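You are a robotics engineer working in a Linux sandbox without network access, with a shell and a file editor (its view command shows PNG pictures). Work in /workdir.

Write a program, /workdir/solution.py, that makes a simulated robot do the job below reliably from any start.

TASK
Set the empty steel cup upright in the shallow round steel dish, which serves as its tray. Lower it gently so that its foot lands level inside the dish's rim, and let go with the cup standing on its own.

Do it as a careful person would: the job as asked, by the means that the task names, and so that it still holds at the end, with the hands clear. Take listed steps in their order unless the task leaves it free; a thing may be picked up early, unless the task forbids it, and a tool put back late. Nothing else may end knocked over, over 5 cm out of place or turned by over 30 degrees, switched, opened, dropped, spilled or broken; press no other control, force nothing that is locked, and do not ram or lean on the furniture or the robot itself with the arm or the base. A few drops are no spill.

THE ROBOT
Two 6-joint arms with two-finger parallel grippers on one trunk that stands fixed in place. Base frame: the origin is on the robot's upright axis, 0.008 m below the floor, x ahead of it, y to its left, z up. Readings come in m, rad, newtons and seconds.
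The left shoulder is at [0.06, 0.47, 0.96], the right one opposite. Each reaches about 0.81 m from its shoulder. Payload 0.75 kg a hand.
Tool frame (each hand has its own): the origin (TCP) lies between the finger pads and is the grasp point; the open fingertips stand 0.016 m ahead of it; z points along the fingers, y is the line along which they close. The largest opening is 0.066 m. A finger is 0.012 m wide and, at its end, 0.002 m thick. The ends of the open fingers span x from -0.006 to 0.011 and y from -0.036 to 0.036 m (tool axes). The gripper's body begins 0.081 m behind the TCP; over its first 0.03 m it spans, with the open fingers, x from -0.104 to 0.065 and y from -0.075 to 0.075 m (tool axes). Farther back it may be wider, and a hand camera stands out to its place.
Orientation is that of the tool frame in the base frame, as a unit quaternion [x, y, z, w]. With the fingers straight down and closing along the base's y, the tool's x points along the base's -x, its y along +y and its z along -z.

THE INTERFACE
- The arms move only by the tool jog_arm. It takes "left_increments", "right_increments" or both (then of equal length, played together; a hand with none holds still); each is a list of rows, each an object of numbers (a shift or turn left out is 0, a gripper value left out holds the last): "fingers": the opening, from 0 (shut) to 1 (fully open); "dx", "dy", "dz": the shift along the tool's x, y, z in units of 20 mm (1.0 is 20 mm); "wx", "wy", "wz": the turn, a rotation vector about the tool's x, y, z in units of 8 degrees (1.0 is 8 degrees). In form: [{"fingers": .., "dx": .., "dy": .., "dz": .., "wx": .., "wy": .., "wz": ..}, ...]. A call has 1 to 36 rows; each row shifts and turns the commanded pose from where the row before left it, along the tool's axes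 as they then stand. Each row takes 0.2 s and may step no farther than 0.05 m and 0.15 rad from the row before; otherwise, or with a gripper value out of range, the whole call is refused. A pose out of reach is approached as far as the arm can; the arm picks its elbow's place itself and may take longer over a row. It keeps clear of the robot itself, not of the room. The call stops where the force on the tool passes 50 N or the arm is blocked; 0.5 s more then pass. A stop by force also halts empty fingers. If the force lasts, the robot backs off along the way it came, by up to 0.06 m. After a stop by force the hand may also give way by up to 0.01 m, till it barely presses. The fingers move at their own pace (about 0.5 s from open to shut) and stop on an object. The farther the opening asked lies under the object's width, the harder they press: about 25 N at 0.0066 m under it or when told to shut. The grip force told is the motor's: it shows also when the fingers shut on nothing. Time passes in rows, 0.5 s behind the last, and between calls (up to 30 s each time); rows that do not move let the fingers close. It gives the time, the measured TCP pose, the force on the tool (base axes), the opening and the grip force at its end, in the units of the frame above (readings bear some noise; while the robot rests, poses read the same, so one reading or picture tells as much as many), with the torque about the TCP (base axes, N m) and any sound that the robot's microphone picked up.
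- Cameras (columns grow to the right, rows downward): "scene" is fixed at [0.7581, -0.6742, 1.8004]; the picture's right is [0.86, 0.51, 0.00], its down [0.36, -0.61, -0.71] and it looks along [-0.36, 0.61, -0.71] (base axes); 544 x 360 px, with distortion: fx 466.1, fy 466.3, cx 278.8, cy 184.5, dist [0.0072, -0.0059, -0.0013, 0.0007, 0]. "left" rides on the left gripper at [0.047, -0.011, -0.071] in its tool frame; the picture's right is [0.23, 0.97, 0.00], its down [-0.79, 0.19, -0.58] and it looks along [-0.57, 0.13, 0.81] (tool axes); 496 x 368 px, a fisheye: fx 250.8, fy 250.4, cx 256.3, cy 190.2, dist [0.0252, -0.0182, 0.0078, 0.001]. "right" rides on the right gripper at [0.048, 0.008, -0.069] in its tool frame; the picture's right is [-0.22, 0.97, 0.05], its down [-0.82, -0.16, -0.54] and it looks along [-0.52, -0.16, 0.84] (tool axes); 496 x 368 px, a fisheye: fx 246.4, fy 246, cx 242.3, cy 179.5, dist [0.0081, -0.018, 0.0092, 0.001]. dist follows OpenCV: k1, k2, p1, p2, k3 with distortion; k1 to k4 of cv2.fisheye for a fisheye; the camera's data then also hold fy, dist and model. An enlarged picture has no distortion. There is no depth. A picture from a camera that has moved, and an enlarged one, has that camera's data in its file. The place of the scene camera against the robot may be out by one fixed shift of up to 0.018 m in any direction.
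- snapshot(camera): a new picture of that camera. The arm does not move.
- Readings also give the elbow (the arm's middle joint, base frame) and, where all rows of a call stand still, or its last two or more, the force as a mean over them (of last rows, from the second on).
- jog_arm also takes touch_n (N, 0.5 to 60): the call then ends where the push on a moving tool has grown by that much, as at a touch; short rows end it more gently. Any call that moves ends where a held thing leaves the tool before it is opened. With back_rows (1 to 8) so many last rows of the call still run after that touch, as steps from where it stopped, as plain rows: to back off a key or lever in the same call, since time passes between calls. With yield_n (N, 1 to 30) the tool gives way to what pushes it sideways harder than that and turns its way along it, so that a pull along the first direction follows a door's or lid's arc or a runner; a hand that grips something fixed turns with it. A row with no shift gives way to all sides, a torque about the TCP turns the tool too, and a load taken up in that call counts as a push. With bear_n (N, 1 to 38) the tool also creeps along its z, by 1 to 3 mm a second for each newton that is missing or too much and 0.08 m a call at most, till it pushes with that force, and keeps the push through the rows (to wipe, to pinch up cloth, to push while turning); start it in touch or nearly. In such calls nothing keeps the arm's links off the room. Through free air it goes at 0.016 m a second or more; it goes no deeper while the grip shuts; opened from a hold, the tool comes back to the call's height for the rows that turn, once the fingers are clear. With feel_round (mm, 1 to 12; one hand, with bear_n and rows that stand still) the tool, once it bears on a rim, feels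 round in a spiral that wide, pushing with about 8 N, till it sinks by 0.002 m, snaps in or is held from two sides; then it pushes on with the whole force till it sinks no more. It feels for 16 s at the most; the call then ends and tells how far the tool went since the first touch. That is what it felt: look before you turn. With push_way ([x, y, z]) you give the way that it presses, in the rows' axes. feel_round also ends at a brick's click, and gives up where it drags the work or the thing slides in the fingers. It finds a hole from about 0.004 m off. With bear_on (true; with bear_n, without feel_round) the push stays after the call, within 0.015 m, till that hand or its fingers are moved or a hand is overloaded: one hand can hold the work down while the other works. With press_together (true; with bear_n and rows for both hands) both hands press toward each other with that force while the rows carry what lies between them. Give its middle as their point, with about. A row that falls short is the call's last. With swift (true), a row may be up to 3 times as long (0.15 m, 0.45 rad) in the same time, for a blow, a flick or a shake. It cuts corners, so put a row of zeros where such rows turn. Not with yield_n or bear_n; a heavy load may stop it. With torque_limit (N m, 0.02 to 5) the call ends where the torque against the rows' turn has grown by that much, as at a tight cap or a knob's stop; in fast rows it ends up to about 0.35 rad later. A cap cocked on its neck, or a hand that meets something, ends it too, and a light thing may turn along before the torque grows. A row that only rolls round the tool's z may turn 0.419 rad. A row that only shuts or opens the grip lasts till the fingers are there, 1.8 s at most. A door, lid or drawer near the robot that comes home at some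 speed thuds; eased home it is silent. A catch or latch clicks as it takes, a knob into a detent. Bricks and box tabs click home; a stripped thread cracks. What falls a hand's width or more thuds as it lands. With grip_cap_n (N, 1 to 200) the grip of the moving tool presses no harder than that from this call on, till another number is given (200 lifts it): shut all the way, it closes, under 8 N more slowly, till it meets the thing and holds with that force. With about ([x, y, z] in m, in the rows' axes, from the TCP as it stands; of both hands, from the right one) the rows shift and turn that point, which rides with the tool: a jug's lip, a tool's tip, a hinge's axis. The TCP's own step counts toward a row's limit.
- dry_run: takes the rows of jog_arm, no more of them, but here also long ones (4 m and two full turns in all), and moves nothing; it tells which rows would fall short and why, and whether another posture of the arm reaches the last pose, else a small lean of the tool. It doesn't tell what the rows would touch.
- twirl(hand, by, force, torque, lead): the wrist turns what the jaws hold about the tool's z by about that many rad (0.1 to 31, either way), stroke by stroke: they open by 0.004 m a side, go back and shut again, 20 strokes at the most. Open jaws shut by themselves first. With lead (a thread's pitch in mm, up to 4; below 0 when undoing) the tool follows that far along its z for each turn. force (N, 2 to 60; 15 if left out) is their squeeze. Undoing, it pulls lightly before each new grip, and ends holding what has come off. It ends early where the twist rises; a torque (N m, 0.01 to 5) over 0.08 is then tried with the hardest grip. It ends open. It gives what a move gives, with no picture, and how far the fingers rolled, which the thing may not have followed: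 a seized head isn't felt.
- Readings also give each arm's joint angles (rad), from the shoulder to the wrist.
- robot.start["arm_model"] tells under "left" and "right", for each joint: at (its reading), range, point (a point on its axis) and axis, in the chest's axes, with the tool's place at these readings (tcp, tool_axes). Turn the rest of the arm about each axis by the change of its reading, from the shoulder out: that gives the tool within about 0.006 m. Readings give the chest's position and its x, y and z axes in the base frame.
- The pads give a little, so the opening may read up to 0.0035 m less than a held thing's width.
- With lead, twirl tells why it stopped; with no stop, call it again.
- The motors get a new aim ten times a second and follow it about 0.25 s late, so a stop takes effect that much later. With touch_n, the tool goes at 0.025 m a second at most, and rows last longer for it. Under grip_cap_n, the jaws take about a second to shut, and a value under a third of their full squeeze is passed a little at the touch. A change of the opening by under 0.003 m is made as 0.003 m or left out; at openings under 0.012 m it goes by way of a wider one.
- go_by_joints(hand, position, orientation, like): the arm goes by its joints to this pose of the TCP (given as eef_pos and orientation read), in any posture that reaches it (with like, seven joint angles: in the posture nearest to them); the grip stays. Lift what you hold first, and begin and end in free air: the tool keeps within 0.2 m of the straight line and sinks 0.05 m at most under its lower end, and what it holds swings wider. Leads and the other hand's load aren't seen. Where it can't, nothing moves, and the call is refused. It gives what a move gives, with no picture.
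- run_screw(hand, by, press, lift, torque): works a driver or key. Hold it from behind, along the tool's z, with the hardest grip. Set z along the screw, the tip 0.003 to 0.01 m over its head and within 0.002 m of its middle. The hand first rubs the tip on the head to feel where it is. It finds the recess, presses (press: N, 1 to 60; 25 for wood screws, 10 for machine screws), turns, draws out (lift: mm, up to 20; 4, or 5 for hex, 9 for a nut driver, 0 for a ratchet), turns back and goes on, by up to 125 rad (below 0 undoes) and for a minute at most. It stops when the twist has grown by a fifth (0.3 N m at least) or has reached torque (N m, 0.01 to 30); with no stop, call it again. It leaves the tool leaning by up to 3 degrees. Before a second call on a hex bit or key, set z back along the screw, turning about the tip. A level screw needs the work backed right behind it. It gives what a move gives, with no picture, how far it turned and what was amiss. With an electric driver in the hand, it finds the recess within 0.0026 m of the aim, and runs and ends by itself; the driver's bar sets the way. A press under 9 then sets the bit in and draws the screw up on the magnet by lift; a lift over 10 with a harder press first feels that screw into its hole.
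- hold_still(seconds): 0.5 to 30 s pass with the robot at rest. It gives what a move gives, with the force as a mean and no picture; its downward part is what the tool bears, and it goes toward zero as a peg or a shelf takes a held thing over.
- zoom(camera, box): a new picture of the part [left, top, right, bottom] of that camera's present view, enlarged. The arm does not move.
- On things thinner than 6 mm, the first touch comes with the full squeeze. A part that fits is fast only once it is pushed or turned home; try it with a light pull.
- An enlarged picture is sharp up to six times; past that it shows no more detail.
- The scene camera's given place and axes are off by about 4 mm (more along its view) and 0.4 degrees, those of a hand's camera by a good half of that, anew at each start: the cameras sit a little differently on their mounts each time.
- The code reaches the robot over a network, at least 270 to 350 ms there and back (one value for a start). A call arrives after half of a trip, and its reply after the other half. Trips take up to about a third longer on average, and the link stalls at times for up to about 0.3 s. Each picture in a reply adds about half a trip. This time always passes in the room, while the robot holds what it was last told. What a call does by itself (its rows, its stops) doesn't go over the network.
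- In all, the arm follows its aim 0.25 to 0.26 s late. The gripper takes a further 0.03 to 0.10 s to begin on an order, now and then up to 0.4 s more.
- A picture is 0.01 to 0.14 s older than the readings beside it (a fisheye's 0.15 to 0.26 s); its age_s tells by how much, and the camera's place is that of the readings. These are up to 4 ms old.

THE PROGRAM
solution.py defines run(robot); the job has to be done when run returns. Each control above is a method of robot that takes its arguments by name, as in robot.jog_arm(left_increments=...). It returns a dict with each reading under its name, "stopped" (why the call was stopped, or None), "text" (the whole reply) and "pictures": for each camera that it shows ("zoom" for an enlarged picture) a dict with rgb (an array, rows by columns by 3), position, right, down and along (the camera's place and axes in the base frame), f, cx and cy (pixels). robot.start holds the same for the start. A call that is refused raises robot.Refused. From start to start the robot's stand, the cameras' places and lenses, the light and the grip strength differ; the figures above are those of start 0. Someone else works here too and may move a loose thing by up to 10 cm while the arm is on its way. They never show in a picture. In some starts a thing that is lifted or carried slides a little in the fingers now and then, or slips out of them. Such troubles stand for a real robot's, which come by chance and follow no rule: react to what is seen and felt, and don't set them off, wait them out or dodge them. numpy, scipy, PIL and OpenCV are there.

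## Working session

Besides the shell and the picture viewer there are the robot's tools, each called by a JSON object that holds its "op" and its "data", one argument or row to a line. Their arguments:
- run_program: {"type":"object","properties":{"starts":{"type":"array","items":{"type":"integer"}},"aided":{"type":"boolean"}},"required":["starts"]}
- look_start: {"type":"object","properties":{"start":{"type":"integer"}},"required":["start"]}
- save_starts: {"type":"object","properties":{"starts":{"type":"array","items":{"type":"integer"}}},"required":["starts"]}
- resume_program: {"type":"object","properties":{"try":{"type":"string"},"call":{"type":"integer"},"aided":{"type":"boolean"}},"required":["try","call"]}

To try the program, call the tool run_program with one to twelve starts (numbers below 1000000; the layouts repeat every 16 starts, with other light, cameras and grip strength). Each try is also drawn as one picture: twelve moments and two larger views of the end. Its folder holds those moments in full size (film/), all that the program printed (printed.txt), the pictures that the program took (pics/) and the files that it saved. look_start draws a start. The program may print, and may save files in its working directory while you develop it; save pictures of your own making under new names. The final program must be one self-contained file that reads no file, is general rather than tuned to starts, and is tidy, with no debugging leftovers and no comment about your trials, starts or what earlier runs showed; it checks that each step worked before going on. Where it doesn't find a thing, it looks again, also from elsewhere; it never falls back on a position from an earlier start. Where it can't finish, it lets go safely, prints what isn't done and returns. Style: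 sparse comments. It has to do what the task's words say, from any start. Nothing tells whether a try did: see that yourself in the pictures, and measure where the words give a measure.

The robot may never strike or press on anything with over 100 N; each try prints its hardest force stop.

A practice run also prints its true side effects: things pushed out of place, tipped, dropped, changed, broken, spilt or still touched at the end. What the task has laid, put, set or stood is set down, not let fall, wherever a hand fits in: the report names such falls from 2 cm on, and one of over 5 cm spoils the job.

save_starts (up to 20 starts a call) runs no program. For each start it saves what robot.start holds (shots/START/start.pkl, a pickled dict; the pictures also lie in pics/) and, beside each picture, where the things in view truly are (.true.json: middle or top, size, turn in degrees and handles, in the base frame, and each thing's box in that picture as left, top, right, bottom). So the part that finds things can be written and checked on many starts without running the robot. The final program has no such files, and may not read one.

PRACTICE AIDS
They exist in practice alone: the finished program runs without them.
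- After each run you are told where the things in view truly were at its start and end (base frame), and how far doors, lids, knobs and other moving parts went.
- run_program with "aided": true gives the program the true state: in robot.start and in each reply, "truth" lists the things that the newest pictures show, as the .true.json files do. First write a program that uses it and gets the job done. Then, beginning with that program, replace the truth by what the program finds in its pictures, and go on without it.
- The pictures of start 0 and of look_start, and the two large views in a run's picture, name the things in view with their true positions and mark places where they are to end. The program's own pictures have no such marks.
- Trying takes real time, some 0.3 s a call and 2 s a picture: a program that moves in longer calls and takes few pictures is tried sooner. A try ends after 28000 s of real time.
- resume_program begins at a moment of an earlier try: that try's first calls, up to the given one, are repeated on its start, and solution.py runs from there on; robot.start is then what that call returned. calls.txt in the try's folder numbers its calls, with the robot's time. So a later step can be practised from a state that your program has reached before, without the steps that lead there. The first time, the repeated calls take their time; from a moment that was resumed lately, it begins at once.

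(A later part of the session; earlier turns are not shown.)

```bash
cd /workdir && ls && wc -l src/*.py && cat src/a_vision.py
```

```text
clean.py
data.py
lib0.py
marks.py
mk.sh
pics
runs
shots
show.py
solution.py
src
start0
summ.py
t_det.py
t_tr.py
v
  261 src/a_vision.py
   87 src/b_belief.py
  200 src/c_arm.py
  479 src/d_job.py
   76 src/z_dev.py
 1103 total
"""Stand the steel cup in the shallow steel dish.

The cup is wider than the gripper, so one hand pinches its wall while the other
hand's camera and the scene camera follow the two rims. A Kalman filter keeps the
rims and the cameras' errors consistent, and the cup is steered down by sight.
"""
from collections import namedtuple
from itertools import chain, combinations, permutations, product, starmap

import cv2
import numpy as np
from scipy.ndimage import gaussian_filter1d
from scipy.spatial.transform import Rotation

UP = np.array([0.0, 0.0, 1.0])
HANDS = ("left", "right")
THINGS = ("cup", "dish")

# Proportions, in rim radii of the thing itself.
CUP_HEIGHT = 2.06
DISH_HEIGHT = 0.385
DISH_FLOOR = 0.085

Rim = namedtuple("Rim", "centre axis radius")


class GiveUp(Exception):
    """The job cannot be finished."""


class Retry(Exception):
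    """A step did not work: look again and start over."""


class Lost(Retry):
    """What was known of the things no longer holds."""


def unit(v):
    return v / np.linalg.norm(v, axis=-1, keepdims=True)


def norm(v):
    return np.linalg.norm(v, axis=-1)


def level(v):
    return np.array([v[0], v[1], 0.0])


def turn(rotvec):
    return Rotation.from_rotvec(rotvec).as_matrix()


def rotvec(matrix):
    return Rotation.from_matrix(matrix).as_rotvec()


def swing(a, b):
    """The least rotation that takes direction a to direction b."""
    axis = np.cross(a, b)
    return turn(axis / max(norm(axis), 1e-12) * np.arctan2(norm(axis), a @ b))


def lean(rim):
    return np.degrees(np.arccos(np.clip(rim.axis[2], -1, 1)))


def ring(rim, count):
    a = np.arange(count) * 2 * np.pi / count
    return rim.centre + rim.radius * np.c_[np.cos(a), np.sin(a)] @ swing(UP, rim.axis)[:, :2].T


# ---------------------------------------------------------------- pictures

class View:
    """A picture with its lens and its camera's pose, both as told and as corrected."""

    def __init__(self, camera, picture):
        self.camera = camera
        self.rgb = np.asarray(picture["rgb"], np.float32)
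        self.size = np.array(self.rgb.shape[1::-1])
        axes = np.column_stack([picture["right"], picture["down"], picture["along"]])
        self.told = (np.asarray(picture["position"], float), turn(rotvec(axes)))
        self.origin, self.axes = self.told
        self.pivot = self.origin
        self.focal = np.array([picture["f"], picture.get("fy", picture["f"])])
        self.middle = np.array([picture["cx"], picture["cy"]])
        self.fisheye = picture.get("model") == "fisheye"
        self.dist = np.r_[picture.get("dist", []), np.zeros(5)]

    def distort(self, xy):
        k = self.dist
        x, y = xy[..., :1], xy[..., 1:]
        r2 = x * x + y * y
        if self.fisheye:
            r2 = np.minimum(r2, 2.5)
            return xy * (1 + r2 * (k[0] + r2 * (k[1] + r2 * (k[2] + r2 * k[3]))))
        r2 = np.minimum(r2, 1.5)
        skew = np.concatenate([2 * k[2] * x * y + k[3] * (r2 + 2 * x * x),
                               2 * k[3] * x * y + k[2] * (r2 + 2 * y * y)], -1)
        return xy * (1 + r2 * (k[0] + r2 * (k[1] + r2 * k[4]))) + np.clip(skew, -0.05, 0.05)

    def project(self, points):
        d = (points - self.origin) @ self.axes
        xy, z = d[..., :2], d[..., 2:]
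        if self.fisheye:
            r = norm(xy)[..., None] + 1e-12
            xy = xy / r * np.arctan2(r, z)
        else:
            xy = xy / np.maximum(z, 1e-3)
        return self.middle + self.focal * self.distort(xy)

    def rays(self, pixels):
        """Unit rays in the camera's own axes."""
        seen = (pixels - self.middle) / self.focal
        xy = seen.copy()
        for _ in range(10):
            xy += seen - self.distort(xy)
        r = norm(xy)[..., None] + 1e-12
        if self.fisheye:
            return np.concatenate([xy / r * np.sin(r), np.cos(r)], -1)
        return unit(np.concatenate([xy, np.ones_like(r)], -1))

    def on_plane(self, pixels, point, normal):
        rays = self.rays(pixels) @ self.axes.T
        slope = np.minimum(rays @ normal, -1e-3)
        return self.origin + rays * ((point - self.origin) @ normal / slope)[..., None]

    def shows(self, pixels, margin=2):
        return ((pixels >= margin) & (pixels <= self.size - 1 - margin)).all(-1)

    def warmth(self):
        """How much warmer than grey each pixel is, and the value typical of the wooden bench."""
        rgb = cv2.GaussianBlur(self.rgb, (0, 0), 0.7)
        warm = np.log((rgb[..., :2].mean(-1) + 6) / (rgb[..., 2] + 6))
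        wooden = warm[(warm > 0.15) & (rgb[..., 0] > 50)]
        return warm, np.median(wooden) if wooden.size else 0.5


def sample(image, pixels):
    pixels = np.clip(pixels, -10, 5000).astype(np.float32)
    return cv2.remap(image, pixels[..., 0], pixels[..., 1], cv2.INTER_LINEAR,
                     borderMode=cv2.BORDER_REPLICATE)


def grey_discs(view, middle, half, radii, count):
    """Round grey patches in the wood, seen as level circles at middle's height, best first."""
    cell = radii[0] / 11
    xs, ys = (np.arange(m - h, m + h, cell) for m, h in zip(middle[:2], half))
    grid = np.stack(np.broadcast_arrays(xs[:, None], ys[None, :], middle[2]), -1)
    pixels = view.project(grid)
    warm, typical = view.warmth()
    wood = np.clip((warm / min(typical, 0.7) - 0.3) / 0.4, 0, 1).astype(np.float32)
    wood = np.where(view.shows(pixels), sample(wood, pixels), 0.15).astype(np.float32)
    best, size = np.full(wood.shape, -1.0), np.zeros(wood.shape)
    for radius in np.exp(np.arange(np.log(radii[0]), np.log(radii[1]), 0.05)):
        n = int(1.25 * radius / cell) + 1
        r = np.hypot(*np.mgrid[-n:n + 1, -n:n + 1]) * cell / radius
        outer, inner, core = (r > 1) & (r < 1.2), (r > 0.8) & (r <= 1), r <= 0.8
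        kernel = outer / outer.sum() - inner / inner.sum() - core / core.sum()
        score = cv2.filter2D(wood, -1, kernel.astype(np.float32))
        size = np.where(score > best, radius, size)
        best = np.maximum(score, best)
    found = []
    while len(found) < count and best.max() > 0.22:
        at = np.unravel_index(best.argmax(), best.shape)
        found.append(Rim(grid[at], UP, size[at]))
        best[norm(grid - grid[at]) < size[at]] = -1
    return found


def rim_marks(view, thing, rim, slack, count):
    """Along each normal of an expected rim, the three pixels most like that rim, with weights."""
    base = view.project(ring(rim, count))
    along = unit(np.roll(base, -1, 0) - np.roll(base, 1, 0) + 1e-9)
    out = np.c_[along[:, 1], -along[:, 0]]
    out *= np.sign(np.sum(out * (base - base.mean(0))))
    radius = norm(base - base.mean(0)).max()
    width = min(slack / rim.radius * radius + 6, 150)
    steps = np.arange(-width, width, 0.5)
    pixels = base[:, None] + steps[None, :, None] * out[:, None]

    tint = np.exp(-view.warmth()[1])
    steel = (view.rgb[..., 2] - tint * view.rgb[..., :2].mean(-1)) / (1 - tint)
    spread = np.linspace(-1, 1, 5) * np.clip(0.025 * radius, 0.5, 4)
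    profile = np.mean([sample(steel, pixels + s * along[:, None]) for s in spread], 0)
    profile = gaussian_filter1d(profile, np.clip(0.016 * radius, 1.0, 3.0), axis=1)
    gap = int(np.clip(0.05 * radius, 3, 10))
    inside, outside = np.roll(profile, gap, 1), np.roll(profile, -gap, 1)
    if thing == "cup":  # a thin bright line
        response = profile - (inside + outside) / 2 - 0.25 * np.abs(inside - outside)
    else:  # steel gives way to wood
        response = inside - outside - 0.3 * np.abs(np.roll(profile, -2 * gap, 1))
    peak = (response > np.roll(response, 1, 1)) & (response >= np.roll(response, -1, 1))
    peak &= view.shows(pixels, 3)
    peak[:, :gap + 1] = peak[:, -2 * gap - 1:] = False
    order = np.argsort(np.where(peak, -response, 0), axis=1)[:, :3]
    rows = np.arange(count)[:, None]
    before, at, after = (response[rows, (order + k) % len(steps)] for k in (-1, 0, 1))
    fine = np.clip(0.25 * (after - before) / np.maximum(2 * at - before - after, 1e-6), -0.5, 0.5)
    weights = np.clip((at - 5) / 12, 0, 1) * peak[rows, order]
    return pixels[rows, order] + fine[..., None] * out[:, None], weights, out


Trace = namedtuple("Trace", "thing view rays share rim")


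def trace(view, thing, rim, slack, loose, visible=None):
    """Follow a rim that lies within slack of the expected one and is misshapen by about loose."""
    count = 120
    pixels, weights, out = rim_marks(view, thing, rim, slack, count)
    if visible is not None:
        weights *= visible(ring(rim, count))[:, None]
    if (weights.max(1) > 0.3).sum() < 15:
        return None

    # In the expected rim's plane the true one is a conic close to the unit circle.
    basis = swing(UP, rim.axis)[:, :2]
    flat, beside = ((view.on_plane(p, rim.centre, rim.axis) - rim.centre).reshape(-1, 3) @ basis
                    / rim.radius for p in (pixels, pixels + out[:, None]))
    x, y = flat.T
    terms = np.c_[x * x - y * y, 2 * x * y, x, y, np.ones_like(x)]
    value = (x * x + y * y - 1) / 2
    tolerance = np.clip(0.7 * norm(beside - flat), 0.009, 0.08)
    shift = slack / rim.radius
    prior = np.diag(1 / np.array([loose, loose, shift, shift, loose + shift ** 2]) ** 2)
    terms, value = terms / tolerance[:, None], value / tolerance

    def support(conics):
        miss = conics @ terms.T - value
        return np.maximum(1 - miss ** 2, 0).reshape(-1, count, 3) * weights

    odds = (weights * [1, 0.4, 0.2]).ravel()
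    picks = np.random.default_rng(0).choice(len(odds), (1500, 5), p=odds / odds.sum())
    picks[::2, 4] = picks[::2, 3]
    a = terms[picks].transpose(0, 2, 1)
    conics = np.linalg.solve(a @ terms[picks] + 0.1 * prior, a @ value[picks][..., None])[..., 0]
    growth = conics[:, 4] + (conics[:, 2:4] ** 2).sum(1) / 2
    strain = ((conics[:, :2] ** 2).sum(1) + growth ** 2) / loose ** 2
    conic = conics[np.argmax(support(conics).max(2).sum(1) - strain)]
    for _ in range(5):
        fit = support(conic[None])[0]
        keep = (np.arange(count) * 3 + fit.argmax(1))[fit.max(1) > 0.2]
        a = terms[keep].T * fit.ravel()[keep]
        conic = np.linalg.solve(a @ terms[keep] + prior, a @ value[keep])
    square = 1 + 2 * conic[4] + conic[2:4] @ conic[2:4]
    if len(keep) < 15 or square < 0.2:
        return None
    found = Rim(rim.centre + rim.radius * basis @ conic[2:4], rim.axis, rim.radius * np.sqrt(square))
    return Trace(thing, view, view.rays(pixels.reshape(-1, 2)[keep]), len(keep) / count, found)


def wall_shade(view, rim):
    """Brightness of the far inner wall against the bench: a cup is dark inside, a dish is not."""
    wall = np.array([ring(rim._replace(radius=k * rim.radius), 48) for k in (0.7, 0.8, 0.88)])
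    far = (wall - rim.centre) @ level(rim.centre - view.origin) > 0
    around = np.array([ring(rim._replace(radius=k * rim.radius), 48) for k in (1.3, 1.5)])
    grey = view.rgb.max(-1)
    bench = np.percentile(sample(grey, view.project(around)), 75)
    return np.median(sample(grey, view.project(wall))[far]) / (bench + 1)
```

```bash
cd /workdir && cat src/b_belief.py src/c_arm.py
```

```text
# ---------------------------------------------------------------- estimation

class Belief:
    """Both rims (centre, lean, radius) and each camera's error (shift, turn), with covariance."""

    SLOT = {name: slice(6 * i, 6 * i + 6) for i, name in enumerate(THINGS + ("scene",) + HANDS)}

    def __init__(self, rims):
        self.x = np.zeros(30)
        self.cov = np.zeros((30, 30))
        self.blur("scene", [0.011] * 3 + [0.007] * 3)
        for hand in HANDS:
            self.blur(hand, [0.006] * 3 + [0.06] * 3)
        bench, size = np.zeros(30), np.zeros(30)
        for thing, height in zip(THINGS, (CUP_HEIGHT, DISH_HEIGHT)):
            self.put(thing, rims[thing])
            self.blur(thing, [0.2, 0.2, 0.006, 0.001, 0.001, 0.001])
            bench[self.SLOT[thing]][2] = 0.06
            size[self.SLOT[thing]][[2, 5]] = 0.1 * rims[thing].radius * np.array([height, 1])
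        self.cov += np.outer(bench, bench) + np.outer(size, size)

    def rim(self, thing, x=None):
        s = (self.x if x is None else x)[self.SLOT[thing]]
        return Rim(s[:3].copy(), unit(np.r_[s[3:5], 1]), s[5])

    def put(self, thing, rim):
        self.x[self.SLOT[thing]] = np.r_[rim.centre, rim.axis[:2] / rim.axis[2], rim.radius]

    def blur(self, name, sigmas):
        self.cov[self.SLOT[name], self.SLOT[name]] += np.diag(np.square(sigmas))

    def doubt(self, thing):
        return np.sqrt(self.cov.diagonal()[self.SLOT[thing]][:3].sum())

    def error(self, camera, x=None):
        s = (self.x if x is None else x)[self.SLOT[camera]]
        return s[:3].copy(), turn(s[3:])

    def camera_pose(self, view, x=None):
        shift, twist = self.error(view.camera, x)
        return view.pivot + shift + twist @ (view.told[0] - view.pivot), twist @ view.told[1]

    def misses(self, traced, x=None):
        """How far each traced ray passes from the believed rim, in units of its noise."""
        rim = self.rim(traced.thing, x)
        origin, axes = self.camera_pose(traced.view, x)
        rays, centre = traced.rays @ axes.T, rim.centre - origin
        reach = centre @ rim.axis / np.minimum(rays @ rim.axis, -1e-3)
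        spoke = unit(rays * reach[:, None] - centre)
        across = unit(np.cross(centre + rim.radius * spoke, np.cross(rim.axis, spoke)))
        noise = np.hypot(0.4 / traced.view.focal[0], 0.0002 / norm(centre))
        return (across * rays).sum(1) / noise

    def misfit(self, traced, x=None):
        return np.sqrt(np.mean(self.misses(traced, x) ** 2))

    def solve(self, traces):
        weight = 1 / 15  # neighbouring rim points share their errors
        known = np.linalg.inv(self.cov)
        x = self.x.copy()
        for _ in range(15):
            info, pull = known.copy(), known @ (self.x - x)
            for traced in traces:
                used = np.r_[self.SLOT[traced.thing], self.SLOT[traced.view.camera]]
                miss = self.misses(traced, x)
                slope = np.array([self.misses(traced, x + 1e-6 * d) - miss
                                  for d in np.eye(30)[used]]) / 1e-6
                info[np.ix_(used, used)] += weight * slope @ slope.T
                pull[used] -= weight * slope @ miss
            step = np.linalg.solve(info, pull)
            x += step / max(1, np.abs(step).max() / 0.05)
            if np.abs(step).max() < 2e-5:
                break
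        return x, np.linalg.inv(info), (x - self.x) @ known @ (x - self.x)

    def fuse(self, traces):
        """Take in those traces that agree with each other and with what is known; return them."""
        traces = sorted(traces, key=lambda t: -t.share)
        for size in range(len(traces), 0, -1):
            for subset in combinations(traces, size):
                x, cov, surprise = self.solve(subset)
                if surprise < 80 and all(self.misfit(t, x) < 2 for t in subset):
                    self.x, self.cov = x, cov
                    return subset
        return ()


# ---------------------------------------------------------------- arms

FULL_OPENING = 0.066
FINGER_TIP = np.array([0.004, 0.0, 0.016])
TIP_HALF_WIDTH = 0.005
FINGER_TAPER = np.radians(12)


def tool_frame(heading, tilt):
    """Fingers pointing down but tilted toward the heading, closing along a level line."""
    ahead = np.array([np.cos(heading), np.sin(heading), 0.0])
    y, z = np.cross(UP, ahead), np.sin(tilt) * ahead - np.cos(tilt) * UP
    return np.column_stack([np.cross(y, z), y, z])


def bearing(v):
    return np.arctan2(v[1], v[0])


def pinch(cup, frame, side):
    """The TCP and the shut width for pinching the wall, the cup lying on that side of tool y."""
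    ahead = unit(np.cross(frame[:, 1], cup.axis))
    tilt = np.arctan2(frame[:, 2] @ ahead, -frame[:, 2] @ cup.axis)
    run, drop = TIP_HALF_WIDTH * np.cos(tilt), TIP_HALF_WIDTH * np.sin(tilt)
    slope = np.tan(np.clip(tilt + FINGER_TAPER, 0.01, 1.35))
    # The inner finger spans a chord of the cup, which grows with tilt and depth.
    chord = cup.radius * np.interp(tilt, np.radians([35, 58]), [1.05, 1.35])
    depth = min(0.026, (chord - 2 * run) / slope - drop)
    front = run + max(0.0, (depth - drop) * np.tan(FINGER_TAPER - tilt))
    back = run + (depth + drop) * slope
    inner = np.sqrt((cup.radius - 0.002) ** 2 - ((front + back) / 2) ** 2)
    tip = (cup.centre - side * np.cross(cup.axis, ahead) * (inner + cup.radius) / 2
           + ahead * (back - front) / 2 - depth * cup.axis)
    return tip - frame @ FINGER_TIP, cup.radius - inner, depth + abs(drop)


def hidden_by_boxes(eye, points, boxes):
    origins, frames, lows, highs = (np.array(part) for part in zip(*boxes))
    start = np.einsum("bi,bij->bj", eye - origins, frames)[:, None]
    way = (points - eye) @ frames + 1e-12
    a, b = (lows[:, None] - start) / way, (highs[:, None] - start) / way
    enter, leave = np.minimum(a, b).max(2), np.maximum(a, b).min(2)
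    return ((enter < leave) & (enter > 0) & (enter < 1)).any(0)


def hidden_by_cup(eye, points, cup):
    path = points[:, None] + unit(eye - points)[:, None] * np.linspace(0.002, 0.3, 75)[:, None]
    up = (path - cup.centre) @ cup.axis
    off = norm(path - cup.centre - up[..., None] * cup.axis)
    return ((off < cup.radius + 0.002) & (up < 0.002) & (up > -CUP_HEIGHT * cup.radius)).any(1)


class Arm:
    """One arm. Poses are those of its own readings."""

    PLAY = np.array([0.002, 0.017, 0.007, 0.003, 0.004, 0.002])  # half the joints' friction play

    def __init__(self, robot, hand):
        self.robot, self.hand = robot, hand
        model = robot.start["arm_model"][hand]
        chest, tilt = np.array(robot.start["chest position"]), np.array(robot.start["chest axes"])
        self.real = norm(np.array(model["axis"])) > 0.5
        self.home = np.array(model["at"])[self.real]
        self.points = np.array(model["point"])[self.real] @ tilt + chest
        self.axes = unit(np.array(model["axis"])[self.real] @ tilt)
        self.home_tcp = np.array(model["tcp"]) @ tilt + chest
        self.home_frame = turn(rotvec((np.array(model["tool_axes"]) @ tilt).T))
        self.shoulder = self.points[1]
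        self.links = norm(np.diff([*self.points[[1, 2, 4]], self.home_tcp], axis=0))
        self.lead = np.zeros(6)  # commanded minus measured joint angles
        self.flank = np.zeros(6)  # on which side of its play each joint is driven
        self.read(robot.start)
        self.command = (self.tcp, self.frame)

    def read(self, reply):
        self.tcp = np.array(reply[self.hand + "_eef_pos"])
        self.frame = Rotation.from_quat(reply[self.hand + "_orientation"]).as_matrix()
        self.width = reply[self.hand + "_width"]
        angles = np.array(reply[self.hand + "_joint angles"])[self.real]
        self.joints = self.inverse(self.tcp, self.frame, angles)

    def forward(self, joints):
        frame, shift, axes, points = np.eye(3), np.zeros(3), [], []
        turns = turn(self.axes * (joints - self.home)[:, None])
        for axis, point, step in zip(self.axes, self.points, turns):
            axes.append(frame @ axis)
            points.append(frame @ point + shift)
            shift = shift + frame @ (point - step @ point)
            frame = frame @ step
        tcp = frame @ self.home_tcp + shift
        jacobian = np.c_[np.cross(axes, tcp - np.array(points)), axes].T
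        return tcp, frame @ self.home_frame, jacobian

    def inverse(self, tcp, frame, joints):
        for _ in range(40):
            at, turned, jacobian = self.forward(joints)
            miss = np.r_[tcp - at, rotvec(frame @ turned.T)]
            if np.abs(miss).max() < 1e-6:
                break
            step = np.linalg.solve(jacobian.T @ jacobian + 1e-5 * np.eye(6), jacobian.T @ miss)
            joints = joints + step / max(1, np.abs(step).max() / 0.25)
        return joints

    def posture(self, tcp, frame):
        """Elbow, wrist and the reach that is left, with the elbow up."""
        upper, fore, hand = self.links
        wrist = tcp - hand * frame[:, 2]
        span, out = norm(wrist - self.shoulder), unit(wrist - self.shoulder)
        cos = np.clip((upper ** 2 + span ** 2 - fore ** 2) / (2 * upper * span), -1, 1)
        elbow = self.shoulder + upper * (cos * out + np.sqrt(1 - cos ** 2) * unit(UP - out[2] * out))
        return elbow, wrist, upper + fore - span

    def strain(self, tcp, frame, margin=0.008):
        """How awkward a pose is: near 0 when it is easy, infinite when it is out of reach."""
        elbow, wrist, spare = self.posture(tcp, frame)
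        out, forearm = level(wrist - self.shoulder), unit(wrist - elbow)
        sideways = unit(np.cross(UP, out))
        bend = np.arctan2(np.cross(forearm, frame[:, 2]) @ sideways, forearm @ frame[:, 2])
        if not (margin < spare < 0.38 and norm(out) > 0.1 and 0.15 < bend < 2.05):
            return np.inf
        return (max(0, 1 - spare / 0.035) ** 2 + max(0, 1 - bend / 0.6) ** 2
                + (frame[:, 2] @ sideways) ** 2)

    def boxes(self, tcp, frame, width):
        """The arm's rough bulk at a pose, as boxes (origin, axes, low corner, high corner)."""
        parts = [([-0.04, -0.075, -0.105], [0.025, 0.075, -0.078]),
                 ([-0.104, -0.025, -0.13], [-0.04, 0.025, -0.075]),
                 ([-0.03, -0.032, -0.22], [0.03, 0.032, -0.105])]
        for x0, x1, thick, z0, z1 in ((-0.004, 0.012, 0.007, -0.005, 0.016),
                                      (-0.011, 0.019, 0.015, -0.035, -0.005),
                                      (-0.018, 0.028, 0.022, -0.078, -0.035)):
            for y in (width / 2, -width / 2 - thick):
                parts.append(([x0, y, z0], [x1, y + thick, z1]))
        boxes = [(tcp, frame, low, high) for low, high in parts]
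        elbow, wrist, _ = self.posture(tcp, frame)
        for a, b in ((self.shoulder, elbow), (elbow, wrist)):
            boxes.append((a, swing(UP, unit(b - a)), [-0.03, -0.03, -0.03], [0.03, 0.03, norm(b - a)]))
        return boxes

    def jog(self, rows):
        """Run rows; return why they were stopped, or None."""
        for first in range(0, len(rows), 36):
            reply = self.robot.jog_arm(**{self.hand + "_increments": rows[first:first + 36]})
            self.read(reply)
            if reply["stopped"]:
                self.command = self.forward(self.joints + self.lead)[:2]
                return reply["stopped"]
        self.lead = self.inverse(*self.command, self.joints + self.lead) - self.joints
        return None

    def glide(self, tcp, frame, speed=0.04):
        """Go straight to a pose, leading each joint by its sag and by its friction play."""
        shift, twist = tcp - self.tcp, rotvec(frame @ self.frame.T)
        count = int(max(norm(shift) / (0.2 * speed), norm(twist) / speed)) + 1
        sag = self.lead - self.PLAY * self.flank
        joints, aims = self.joints, []
        for part in np.arange(1, count + 1) / count:
            after = self.inverse(self.tcp + part * shift, turn(part * twist) @ self.frame, joints)
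            self.flank = np.clip(self.flank + (after - joints) / 0.0008, -1, 1)
            self.lead = sag + self.PLAY * self.flank
            if not aims:
                aims.append(joints + self.lead)
            aims.append(after + self.lead)
            joints = after
        rows = []
        for aim in aims:
            at, turned = self.command
            self.command = self.forward(aim)[:2]
            step, spin = self.command[0] - at, rotvec(turned.T @ self.command[1])
            pieces = int(max(norm(step) / 0.045, norm(spin) / 0.14)) + 1
            for _ in range(pieces):
                row = np.r_[step @ turned / 0.02, spin / np.radians(8)] / pieces
                rows.append(dict(zip(("dx", "dy", "dz", "wx", "wy", "wz"), row.tolist())))
                turned = turned @ turn(spin / pieces)
        return self.jog(rows + [{"dx": 0.0}])

    def travel(self, tcp, frame):
        """Go to a distant pose through free air."""
        seed = np.r_[self.joints[:3], 0.0, np.clip(self.joints[4], 0.6, 1.8), 0.0]
        wrist = self.points[4] - self.shoulder
        seed[0] = self.home[0] + self.axes[0, 2] * (bearing(tcp - self.shoulder) - bearing(wrist))
        aim, before = self.inverse(tcp, frame, seed), self.joints
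        like = np.zeros(len(self.real))
        like[self.real] = aim
        try:
            reply = self.robot.go_by_joints(
                hand=self.hand, position=tcp.tolist(), like=like.tolist(),
                orientation=Rotation.from_matrix(frame).as_quat().tolist())
        except self.robot.Refused:
            return self.glide(tcp, frame, 0.1)
        self.read(reply)
        self.command = (self.tcp, self.frame) if reply["stopped"] else (tcp, frame)
        self.flank = np.clip((aim - before) / 0.03, -1, 1)
        return self.jog([{"dx": 0.0}]) or reply["stopped"]

    def fingers(self, width, steps=1):
        widths = np.linspace(self.width, width, steps + 1)[1:]
        return self.jog([{"fingers": float(np.clip(w / FULL_OPENING, 0, 1))} for w in widths])
```

```bash
cd /workdir && cat src/d_job.py
```

```text
# ---------------------------------------------------------------- the job

Grip = namedtuple("Grip", "hand side tilt skew")


class Job:
    def __init__(self, robot):
        self.robot = robot
        self.arms = {hand: Arm(robot, hand) for hand in HANDS}
        self.lenses = {c: View(c, p) for c, p in robot.start["pictures"].items()}
        self.mounts = {hand: ((self.lenses[hand].origin - arm.tcp) @ arm.frame,
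                              arm.frame.T @ self.lenses[hand].axes)
                       for hand, arm in self.arms.items()}
        self.belief = None
        self.cup_height = None
        self.watchers = ["scene"]  # cameras at rest, with their errors worked out
        self.grip = None
        self.holding = False

    @property
    def cup(self):
        return self.belief.rim("cup")

    @property
    def dish(self):
        return self.belief.rim("dish")

    @property
    def arm(self):
        return self.arms[self.grip.hand]

    @property
    def bench(self):
        return self.dish.centre[2] - DISH_HEIGHT * self.dish.radius

    @property
    def foot(self):
        return self.cup.centre - self.cup_height * self.cup.axis

    @property
    def seat(self):
        """The middle of the dish's floor."""
        return self.dish.centre - (DISH_HEIGHT - DISH_FLOOR) * self.dish.radius * UP

    # ---- looking

    def corrected(self, view):
        view.pivot = self.arms[view.camera].tcp if view.camera in HANDS else view.told[0]
        if self.belief:
            view.origin, view.axes = self.belief.camera_pose(view)
        return view

    def lens(self, camera):
        """The camera's geometry as it stands now."""
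        if camera in HANDS:
            arm, (offset, axes) = self.arms[camera], self.mounts[camera]
            self.lenses[camera].told = (arm.tcp + arm.frame @ offset, arm.frame @ axes)
        return self.corrected(self.lenses[camera])

    def snapshot(self, camera):
        return self.corrected(View(camera, self.robot.snapshot(camera=camera)["pictures"][camera]))

    def close_up(self, camera, things, slack):
        lens = self.lens(camera)
        points = np.vstack([ring(self.belief.rim(thing), 24) for thing in things])
        pixels = lens.project(points)
        border = (slack + 0.004) * lens.focal[0] / norm(points - lens.origin).min()
        low = np.maximum(pixels.min(0) - border, 0).astype(int)
        high = np.minimum(pixels.max(0) + border + 1, lens.size).astype(int)
        if (high - low).min() < 12 or (high - low).max() > 250:
            return self.snapshot(camera)
        reply = self.robot.zoom(camera=camera, box=np.r_[low, high].tolist())
        return self.corrected(View(camera, reply["pictures"]["zoom"]))

    def true_pose(self, hand):
        shift, twist = self.belief.error(hand)
        return self.arms[hand].tcp + shift, twist @ self.arms[hand].frame

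    def follow(self, view, thing, slack, loose, rim=None):
        """Trace a rim near its believed place, if enough of what should show of it is there."""
        boxes = [box for hand, arm in self.arms.items()
                 for box in arm.boxes(*self.true_pose(hand), arm.width)]

        def visible(points):
            hidden = hidden_by_boxes(view.origin, points, boxes) | ~view.shows(view.project(points))
            if thing == "dish":
                hidden |= hidden_by_cup(view.origin, points, self.cup)
            return ~hidden

        rim = rim or self.belief.rim(thing)
        if unit(view.origin - rim.centre) @ rim.axis < 0.2:
            return None
        traced = trace(view, thing, rim, slack, loose, visible)
        if traced:
            traced = trace(view, thing, traced.rim, 0.002 + loose * rim.radius, loose, visible)
        if traced and traced.share > max(0.22, 0.5 * visible(ring(traced.rim, 120)).mean()):
            return traced
        return None

    def traces(self, cameras, things, slack, loose):
        together = norm(level(self.cup.centre - self.dish.centre)) < 0.06
        found = []
        for camera in cameras:
            for group in [things] if together else [[thing] for thing in things]:
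                view = self.close_up(camera, group, slack)
                found += [self.follow(view, thing, slack, loose[thing]) for thing in group]
        return [traced for traced in found if traced]

    def spot_both(self, view, middle, half, loose):
        """Tell the cup and the dish in a whole picture; their rims come back at middle's height."""
        discs = []
        for disc in grey_discs(view, middle, half, (0.02, 0.075), 8):
            traced = trace(view, "dish", disc, 0.25 * disc.radius, loose)
            if traced and traced.share > 0.45:
                discs.append((traced, wall_shade(view, traced.rim)))
        usual = 1.22 * (1 - 0.06 / max(view.origin[2] - middle[2], 0.15))
        best, least = None, 1.0
        for (cup, dark), (dish, light) in permutations(discs, 2):
            odd = (2 - cup.share - dish.share + 3 * max(0, dark - 0.5) + 3 * max(0, 0.45 - light)
                   + 3 * max(0, dark - light)
                   + (np.log(dish.rim.radius / cup.rim.radius / usual) / 0.25) ** 2)
            if odd < least and norm(cup.rim.centre - dish.rim.centre) > 0.5 * cup.rim.radius:
                best, least = {"cup": cup._replace(thing="cup"), "dish": dish}, odd
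        return best

    def discover(self):
        """Find both things from scratch; their distance is a guess until a second camera looks."""
        middle = np.array([0.5, 0.0, 0.93])
        for outward in (None, 0.0, -0.7, 0.7):
            if outward is not None:
                for arm in self.arms.values():
                    heading = outward * np.sign(arm.shoulder[1])
                    arm.glide(arm.tcp + np.clip(1.2 - arm.tcp[2], 0, 0.05) * UP, arm.frame, 0.08)
                    arm.travel(arm.shoulder + 0.33 * np.array([np.cos(heading), np.sin(heading), 1]),
                               tool_frame(heading, 0.6))
            for camera in ("scene",) if outward is None else ("scene",) + HANDS:
                view = self.snapshot(camera)
                pair = self.spot_both(view, middle, (0.4, 0.95), 0.03 if camera == "scene" else 0.08)
                if pair:
                    rims = {}
                    for thing, rise in (("cup", 0.045), ("dish", -0.013)):
                        rim = pair[thing].rim
                        scale = 1 - rise / (view.origin[2] - middle[2])
                        rims[thing] = Rim(view.origin + scale * (rim.centre - view.origin), UP,
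                                          scale * rim.radius)
                    self.belief = Belief(rims)
                    seen = self.traces([camera], THINGS, 0.012, {"cup": 0.05, "dish": 0.05})
                    if len(self.belief.fuse(seen)) == 2:
                        return
                    self.belief = None
        raise GiveUp("the cup and the dish were not found")

    def search(self, thing):
        """Look for a thing that has left its place, anywhere around."""
        known = self.belief.rim(thing)
        other = self.belief.rim(THINGS[thing == "cup"])
        for camera in self.watchers:
            view = self.snapshot(camera)
            taken = view.on_plane(view.project(other.centre), known.centre, UP)
            sizes = (0.88 * known.radius, 1.15 * known.radius)
            for disc in grey_discs(view, known.centre, (0.25, 0.25), sizes, 4):
                shade = wall_shade(view, disc)
                if norm(disc.centre - taken) < 0.015 or (shade > 0.65 if thing == "cup" else shade < 0.3):
                    continue
                traced = self.follow(view, thing, 0.008, 0.06, disc)
                traced = traced or trace(view, "dish", disc, 0.008, 0.06)
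                if traced and traced.share > 0.4 and abs(traced.rim.radius / known.radius - 1) < 0.12:
                    yield known._replace(centre=traced.rim.centre)

    def watch(self, things=THINGS):
        """Update the rims from the cameras at rest; return how far each thing had strayed."""
        before = {thing: self.belief.rim(thing).centre for thing in things}
        for camera in self.watchers:
            self.belief.blur(camera, [5e-5] * 6)
        loose = {"cup": 0.07 if self.holding else 0.03, "dish": 0.02}
        seen = self.traces(self.watchers, things, 0.012, loose)
        for thing in things:
            misfits = [self.belief.misfit(t) for t in seen if t.thing == thing]
            if misfits and max(misfits) > 2:
                self.belief.blur(thing, [0.01, 0.01, 0, 0, 0, 0])
        seen = self.belief.fuse(seen)
        for thing in things:
            if sum(t.share for t in seen if t.thing == thing) < 0.3:
                self.regain(thing)
        return {thing: norm(self.belief.rim(thing).centre - before[thing]) for thing in things}

    def regain(self, thing):
        known = self.belief.rim(thing)
        upset = 0.0 if thing == "dish" else 1.0
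        self.belief.blur(thing, [0.05, 0.05, 0.01 * upset, 0.15 * upset, 0.15 * upset, 0])
        for guess in chain([known], self.search(thing)):
            self.belief.put(thing, guess)
            seen = self.traces(self.watchers, [thing], 0.025, {"cup": 0.15, "dish": 0.03})
            if sum(t.share for t in seen) > 0.45 and self.belief.fuse(seen):
                return
            self.belief.put(thing, known)
        raise Lost(f"the {thing} is lost from sight")

    def viewpoint(self, hand):
        """A pose on the hand's own side that shows it both things and blocks nothing."""
        arm, (offset, axes) = self.arms[hand], self.mounts[hand]
        middle = (self.cup.centre + self.dish.centre) / 2
        placed = self.cup._replace(centre=level(self.dish.centre) + self.cup.centre[2] * UP)
        rims = np.vstack([ring(rim._replace(radius=1.3 * rim.radius), 16)
                          for rim in (self.cup, self.dish, placed)])
        aim = np.arctan2(-axes[0, 2], axes[2, 2]) - np.radians(21)  # in the clear past the fingertips
        best, least = None, np.inf
        for skew, away, height in product(np.radians([0, -15, 15, -30, 30]),
                                          np.arange(0.1, 0.75, 0.04), np.arange(0.2, 0.37, 0.04)):
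            heading = bearing(middle - arm.shoulder) + skew
            frame = tool_frame(heading, np.arctan2(away, height) - aim)
            eye = middle + height * UP - away * np.cross(frame[:, 1], UP)
            tcp = eye - frame @ offset
            room = min(norm(level(tcp - rim.centre)) for rim in (self.cup, self.dish))
            cost = (arm.strain(tcp, frame, 0.02) + 20 * max(0, 0.21 - room) + 2 * norm(eye - middle)
                    + 2 * max(0, 0.7 - np.arctan2(height, away)) + skew ** 2)
            if cost < least:
                boxes = arm.boxes(tcp, frame, FULL_OPENING)
                cost += 8 * hidden_by_boxes(self.lens("scene").origin, rims, boxes).mean()
            if cost < least:
                best, least = (tcp, frame), cost
        return best

    def stand_back(self, hand):
        arm = self.arms[hand]
        pose = self.viewpoint(hand)
        rise = np.clip(self.cup.centre[2] + 0.13 + self.belief.doubt("cup") - arm.tcp[2], 0, 0.07)
        if rise > 0.02:
            self.withdraw(hand, rise, 0.08)
        if pose:
            self.move(hand, *pose)
        if arm.width < 0.9 * FULL_OPENING:
            arm.fingers(FULL_OPENING)

    def take_watch(self, hand):
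        """Work out the error of a hand's camera from the two rims and make it a watcher."""
        if self.belief.doubt("cup") > 0.02:
            middle = (self.cup.centre + self.dish.centre) / 2
            pair = self.spot_both(self.snapshot(hand), middle, (0.3, 0.35), 0.08)
            if not pair:
                return
            self.belief.x = self.belief.solve(pair.values())[0]
        seen = self.traces([hand], THINGS, 0.03, {"cup": 0.07, "dish": 0.07})
        if len(seen) == 2 and len(self.belief.fuse(seen)) == 2:
            self.watchers.append(hand)

    def survey(self):
        """With both hands standing back, measure both things with all three cameras."""
        if self.belief is None:
            self.watchers = ["scene"]
            self.discover()
        order = sorted(HANDS, key=lambda hand: norm(self.cup.centre - self.arms[hand].shoulder))
        order = [hand for hand in order if not self.well_placed(hand)]
        for hand in order:
            self.stand_back(hand)
        self.watch()
        for hand in order:
            self.take_watch(hand)
        if len(self.watchers) < 2:
            raise Lost("no hand camera shows both things")
        if max(self.watch().values()) > 0.004 and self.cup_height is None:
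            raise Lost("something moved while it was being measured")
        if self.cup_height is None:
            self.cup_height = self.cup.centre[2] - self.bench

    def well_placed(self, hand):
        room = min(norm(level(self.arms[hand].tcp - rim.centre)) for rim in (self.cup, self.dish))
        return hand in self.watchers and room > 0.17

    # ---- moving

    def move(self, hand, tcp, frame, speed=None):
        """Move a hand (by its joints, if no speed is given) and carry the belief along."""
        arm = self.arms[hand]
        if not np.isfinite(arm.strain(tcp, frame, 0.002)):
            raise Retry("a pose is out of reach")
        if hand in self.watchers:
            self.watchers.remove(hand)
        was_at, was_turned = self.true_pose(hand)
        stopped = arm.glide(tcp, frame, speed) if speed else arm.travel(tcp, frame)
        at, turned = self.true_pose(hand)
        twist = turned @ was_turned.T
        way = min(norm(at - was_at) + 0.3 * norm(rotvec(twist)), 0.2)
        self.belief.blur(hand, [0.0005 + 0.025 * way] * 3 + [0.004 + 0.15 * way] * 3)
        if self.holding and arm is self.arm:
            cup = self.cup
            self.belief.put("cup", Rim(at + twist @ (cup.centre - was_at), twist @ cup.axis, cup.radius))
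            self.belief.blur("cup", [0.002 + 0.03 * way] * 3 + [0.04, 0.04, 0])
            self.check_hold()
        if stopped:
            raise Retry(f"the {hand} arm was stopped: {stopped}")

    def withdraw(self, hand, rise, speed):
        """Raise a hand, drawing it back no more than its reach demands."""
        arm = self.arms[hand]
        back = unit(level(arm.shoulder - arm.tcp))
        for slant in np.arange(0, 2, 0.1):
            tcp = arm.tcp + rise * (UP + slant * back)
            if np.isfinite(arm.strain(tcp, arm.frame, 0.006)):
                break
        self.move(hand, tcp, arm.frame, speed)

    def grip_frame(self, grip, centre):
        out = level(centre - self.arms[grip.hand].shoulder)
        return tool_frame(bearing(out) - grip.side * self.cup.radius / norm(out) + grip.skew, grip.tilt)

    def plan(self, start, goal):
        """The best grip for taking the cup from one rim centre to another, and its cost."""
        best, least = None, np.inf
        eyes = {camera: self.lens(camera).origin for camera in self.watchers}
        for grip in starmap(Grip, product(HANDS, (1, -1), np.radians(np.arange(10, 61, 2.5)),
                                          np.radians([0, -15, 15, -35, 35]))):
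            arm, shift = self.arms[grip.hand], self.belief.error(grip.hand)[0]
            cost = 0.3 * grip.tilt + 8 * max(0, grip.tilt - 0.6) ** 2 + 0.2 * grip.skew ** 2
            for centre, weight in ((goal, 1.0), (start, 0.4)):
                cup, frame = Rim(centre, UP, self.cup.radius), self.grip_frame(grip, centre)
                tcp = pinch(cup, frame, grip.side)[0]
                cost += max(arm.strain(tcp - shift + rise * UP, frame) for rise in (0, 0.035))
                if cost >= least:
                    break
                boxes = arm.boxes(tcp, frame, 0.005)
                for camera in eyes.keys() - {grip.hand}:
                    cost += 2 * weight * hidden_by_boxes(eyes[camera], ring(cup, 36), boxes).mean() ** 2
            if cost < least:
                best, least = grip, cost
        return best, least

    def pinch_pose(self):
        """The pinch in the arm's readings, its closing line truly square to the cup's axis."""
        shift, twist = self.belief.error(self.grip.hand)
        cup = self.cup
        frame = twist @ swing(UP, cup.axis) @ self.grip_frame(self.grip, cup.centre)
        closing = frame[:, 1]
        frame = swing(closing, unit(closing - (closing @ cup.axis) * cup.axis)) @ frame
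        tcp, width, depth = pinch(cup, frame, self.grip.side)
        return tcp - shift, twist.T @ frame, width, depth

    def sight_from_hand(self, slack):
        view = self.snapshot(self.grip.hand)
        seen = [self.follow(view, thing, slack, 0.06) for thing in THINGS]
        return any(t.thing == "cup" for t in self.belief.fuse([t for t in seen if t]))

    def pick_up(self):
        hand, arm = self.grip.hand, self.arm
        planned = self.cup.centre, self.dish.centre
        tcp, frame, _, _ = self.pinch_pose()
        self.move(hand, tcp + 0.05 * UP - 0.05 * frame[:, 2], frame, 0.12)
        self.watch()
        if norm(np.subtract(planned, [self.cup.centre, self.dish.centre])).max() > 0.015:
            raise Retry("something was moved")
        if not self.sight_from_hand(0.02):
            raise Retry("the hand's camera does not show the cup")
        for _ in range(5):
            tcp, frame, width, depth = self.pinch_pose()
            self.move(hand, tcp + (depth + 0.014) * self.cup.axis, frame, 0.05)
            if self.watch(["cup"])["cup"] > 0.015:
                raise Retry("the cup was moved")
            self.sight_from_hand(0.008)
            if norm(np.cross(self.pinch_pose()[0] - arm.tcp, self.cup.axis)) < 0.004:
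                break
        else:
            raise Retry("the fingers do not come to rest over the wall")

        tcp, frame, width, depth = self.pinch_pose()
        arm.fingers(width + 0.026)
        self.move(hand, tcp + 0.008 * self.cup.axis, frame, 0.03)
        self.move(hand, tcp, frame, 0.02)
        if norm(arm.tcp - tcp) > 0.008 or self.watch(["cup"])["cup"] > 0.006:
            raise Retry("the fingers did not get astride the wall")
        if norm(arm.tcp - tcp) > 0.002:
            self.move(hand, tcp, frame, 0.02)
        arm.fingers(0, 5)
        self.holding = True
        self.check_hold()

    def check_hold(self):
        if self.arm.width < 0.0007:
            self.holding = False
            self.belief.put("cup", Rim(level(self.foot) + (self.bench + self.cup_height) * UP, UP,
                                       self.cup.radius))
            self.belief.blur("cup", [0.02, 0.02, 0.01, 0.15, 0.15, 0])
            self.withdraw(self.grip.hand, 0.04, 0.04)
            raise Retry("the cup is not in the fingers")

    def carry_pose(self, foot):
        """The arm's pose that holds the cup upright with its foot at that place."""
        cup, arm = self.cup, self.arm
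        shift = self.belief.error(arm.hand)[0]
        twist = turn((bearing(foot - arm.shoulder) - bearing(self.foot - arm.shoulder)) * UP)
        twist = twist @ swing(cup.axis, UP)
        tcp = foot + self.cup_height * UP + twist @ (arm.tcp + shift - cup.centre)
        return tcp - shift, twist @ arm.frame

    def steer(self, foot, speed, things=THINGS):
        self.move(self.grip.hand, *self.carry_pose(foot), speed)
        return self.watch(things)

    def carry(self):
        """Lift the cup just clear of the dish's rim and bring it over the dish."""
        start = self.foot
        self.steer(level(start) + (self.dish.centre[2] + 0.012) * UP, 0.03)
        if self.foot[2] < start[2] + 0.003:
            raise Retry("the cup did not come up with the fingers")
        for _ in range(14):
            height = self.dish.centre[2] + 0.012
            way = level(self.seat - self.foot)
            if norm(way) < 0.004:
                return
            if self.foot[2] < height - 0.005 or lean(self.cup) > 6:
                way = np.zeros(3)
            self.steer(level(self.foot) + way / np.ceil(norm(way) / 0.07 + 1e-9) + height * UP, 0.05)
        raise Retry("the cup could not be brought over the dish")

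    def lower(self, spot):
        """Let the cup down by stages, centred over spot() and level, until it is borne."""
        stalls = 0
        for _ in range(25):
            miss, tilt = self.foot - spot(), lean(self.cup)
            gap, off = miss[2], norm(level(miss))
            if off > 0.012:
                return False
            if gap < 0.0035 and off < 0.0025 and tilt < 1.5:
                aim = level(miss) + min(gap - 0.002, -0.0005) * UP
            elif off < 0.0015 + 0.15 * gap and tilt < 1 + 60 * gap:
                aim = 0.25 * level(miss) + max(0.45 * gap - 0.001, 0.002) * UP
            else:
                aim = 0.2 * level(miss) + max(gap - 0.001, 0.004) * UP
            self.steer(spot() + aim, 0.02 if aim[2] > 0.005 else 0.008)
            now = self.foot[2] - spot()[2]
            stalls = stalls + 1 if aim[2] < 0 and gap - now < 0.35 * (gap - aim[2]) else 0
            if stalls >= (1 if now < 0.001 else 2):
                return True
        return False

    def let_go(self):
        hand, arm = self.grip.hand, self.arm
        arm.fingers(min(arm.width, 0.014) + 0.024, 4)
        self.holding = False
        self.belief.blur("cup", [0.003] * 3 + [0.04, 0.04, 0])
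        self.withdraw(hand, 0.04, 0.03)

    def seated(self):
        miss = self.foot - self.seat
        return (norm(level(miss)) < 0.6 * (self.dish.radius - self.cup.radius)
                and abs(miss[2]) < 0.003 and lean(self.cup) < 1.5)

    def transfer(self):
        self.grip, _ = self.plan(self.cup.centre, self.seat + self.cup_height * UP)
        if self.grip is None:
            raise GiveUp("no hand reaches both the cup and the dish")
        self.pick_up()
        for _ in range(3):
            self.carry()
            if self.lower(lambda: self.seat):
                return self.let_go()
        raise Retry("the cup did not come to rest in the dish")

    def recover(self):
        if self.holding:
            self.steer(level(self.foot) + self.bench * UP, 0.01)
            self.let_go()


def run(robot):
    job = Job(robot)
    for _ in range(6):
        try:
            job.survey()
            if job.seated():
                print("The cup stands in the dish.")
                return
            job.transfer()
        except Retry as trouble:
            print(f"Starting over: {trouble}.")
            job.recover()
            if isinstance(trouble, Lost):
                job.belief = None
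```

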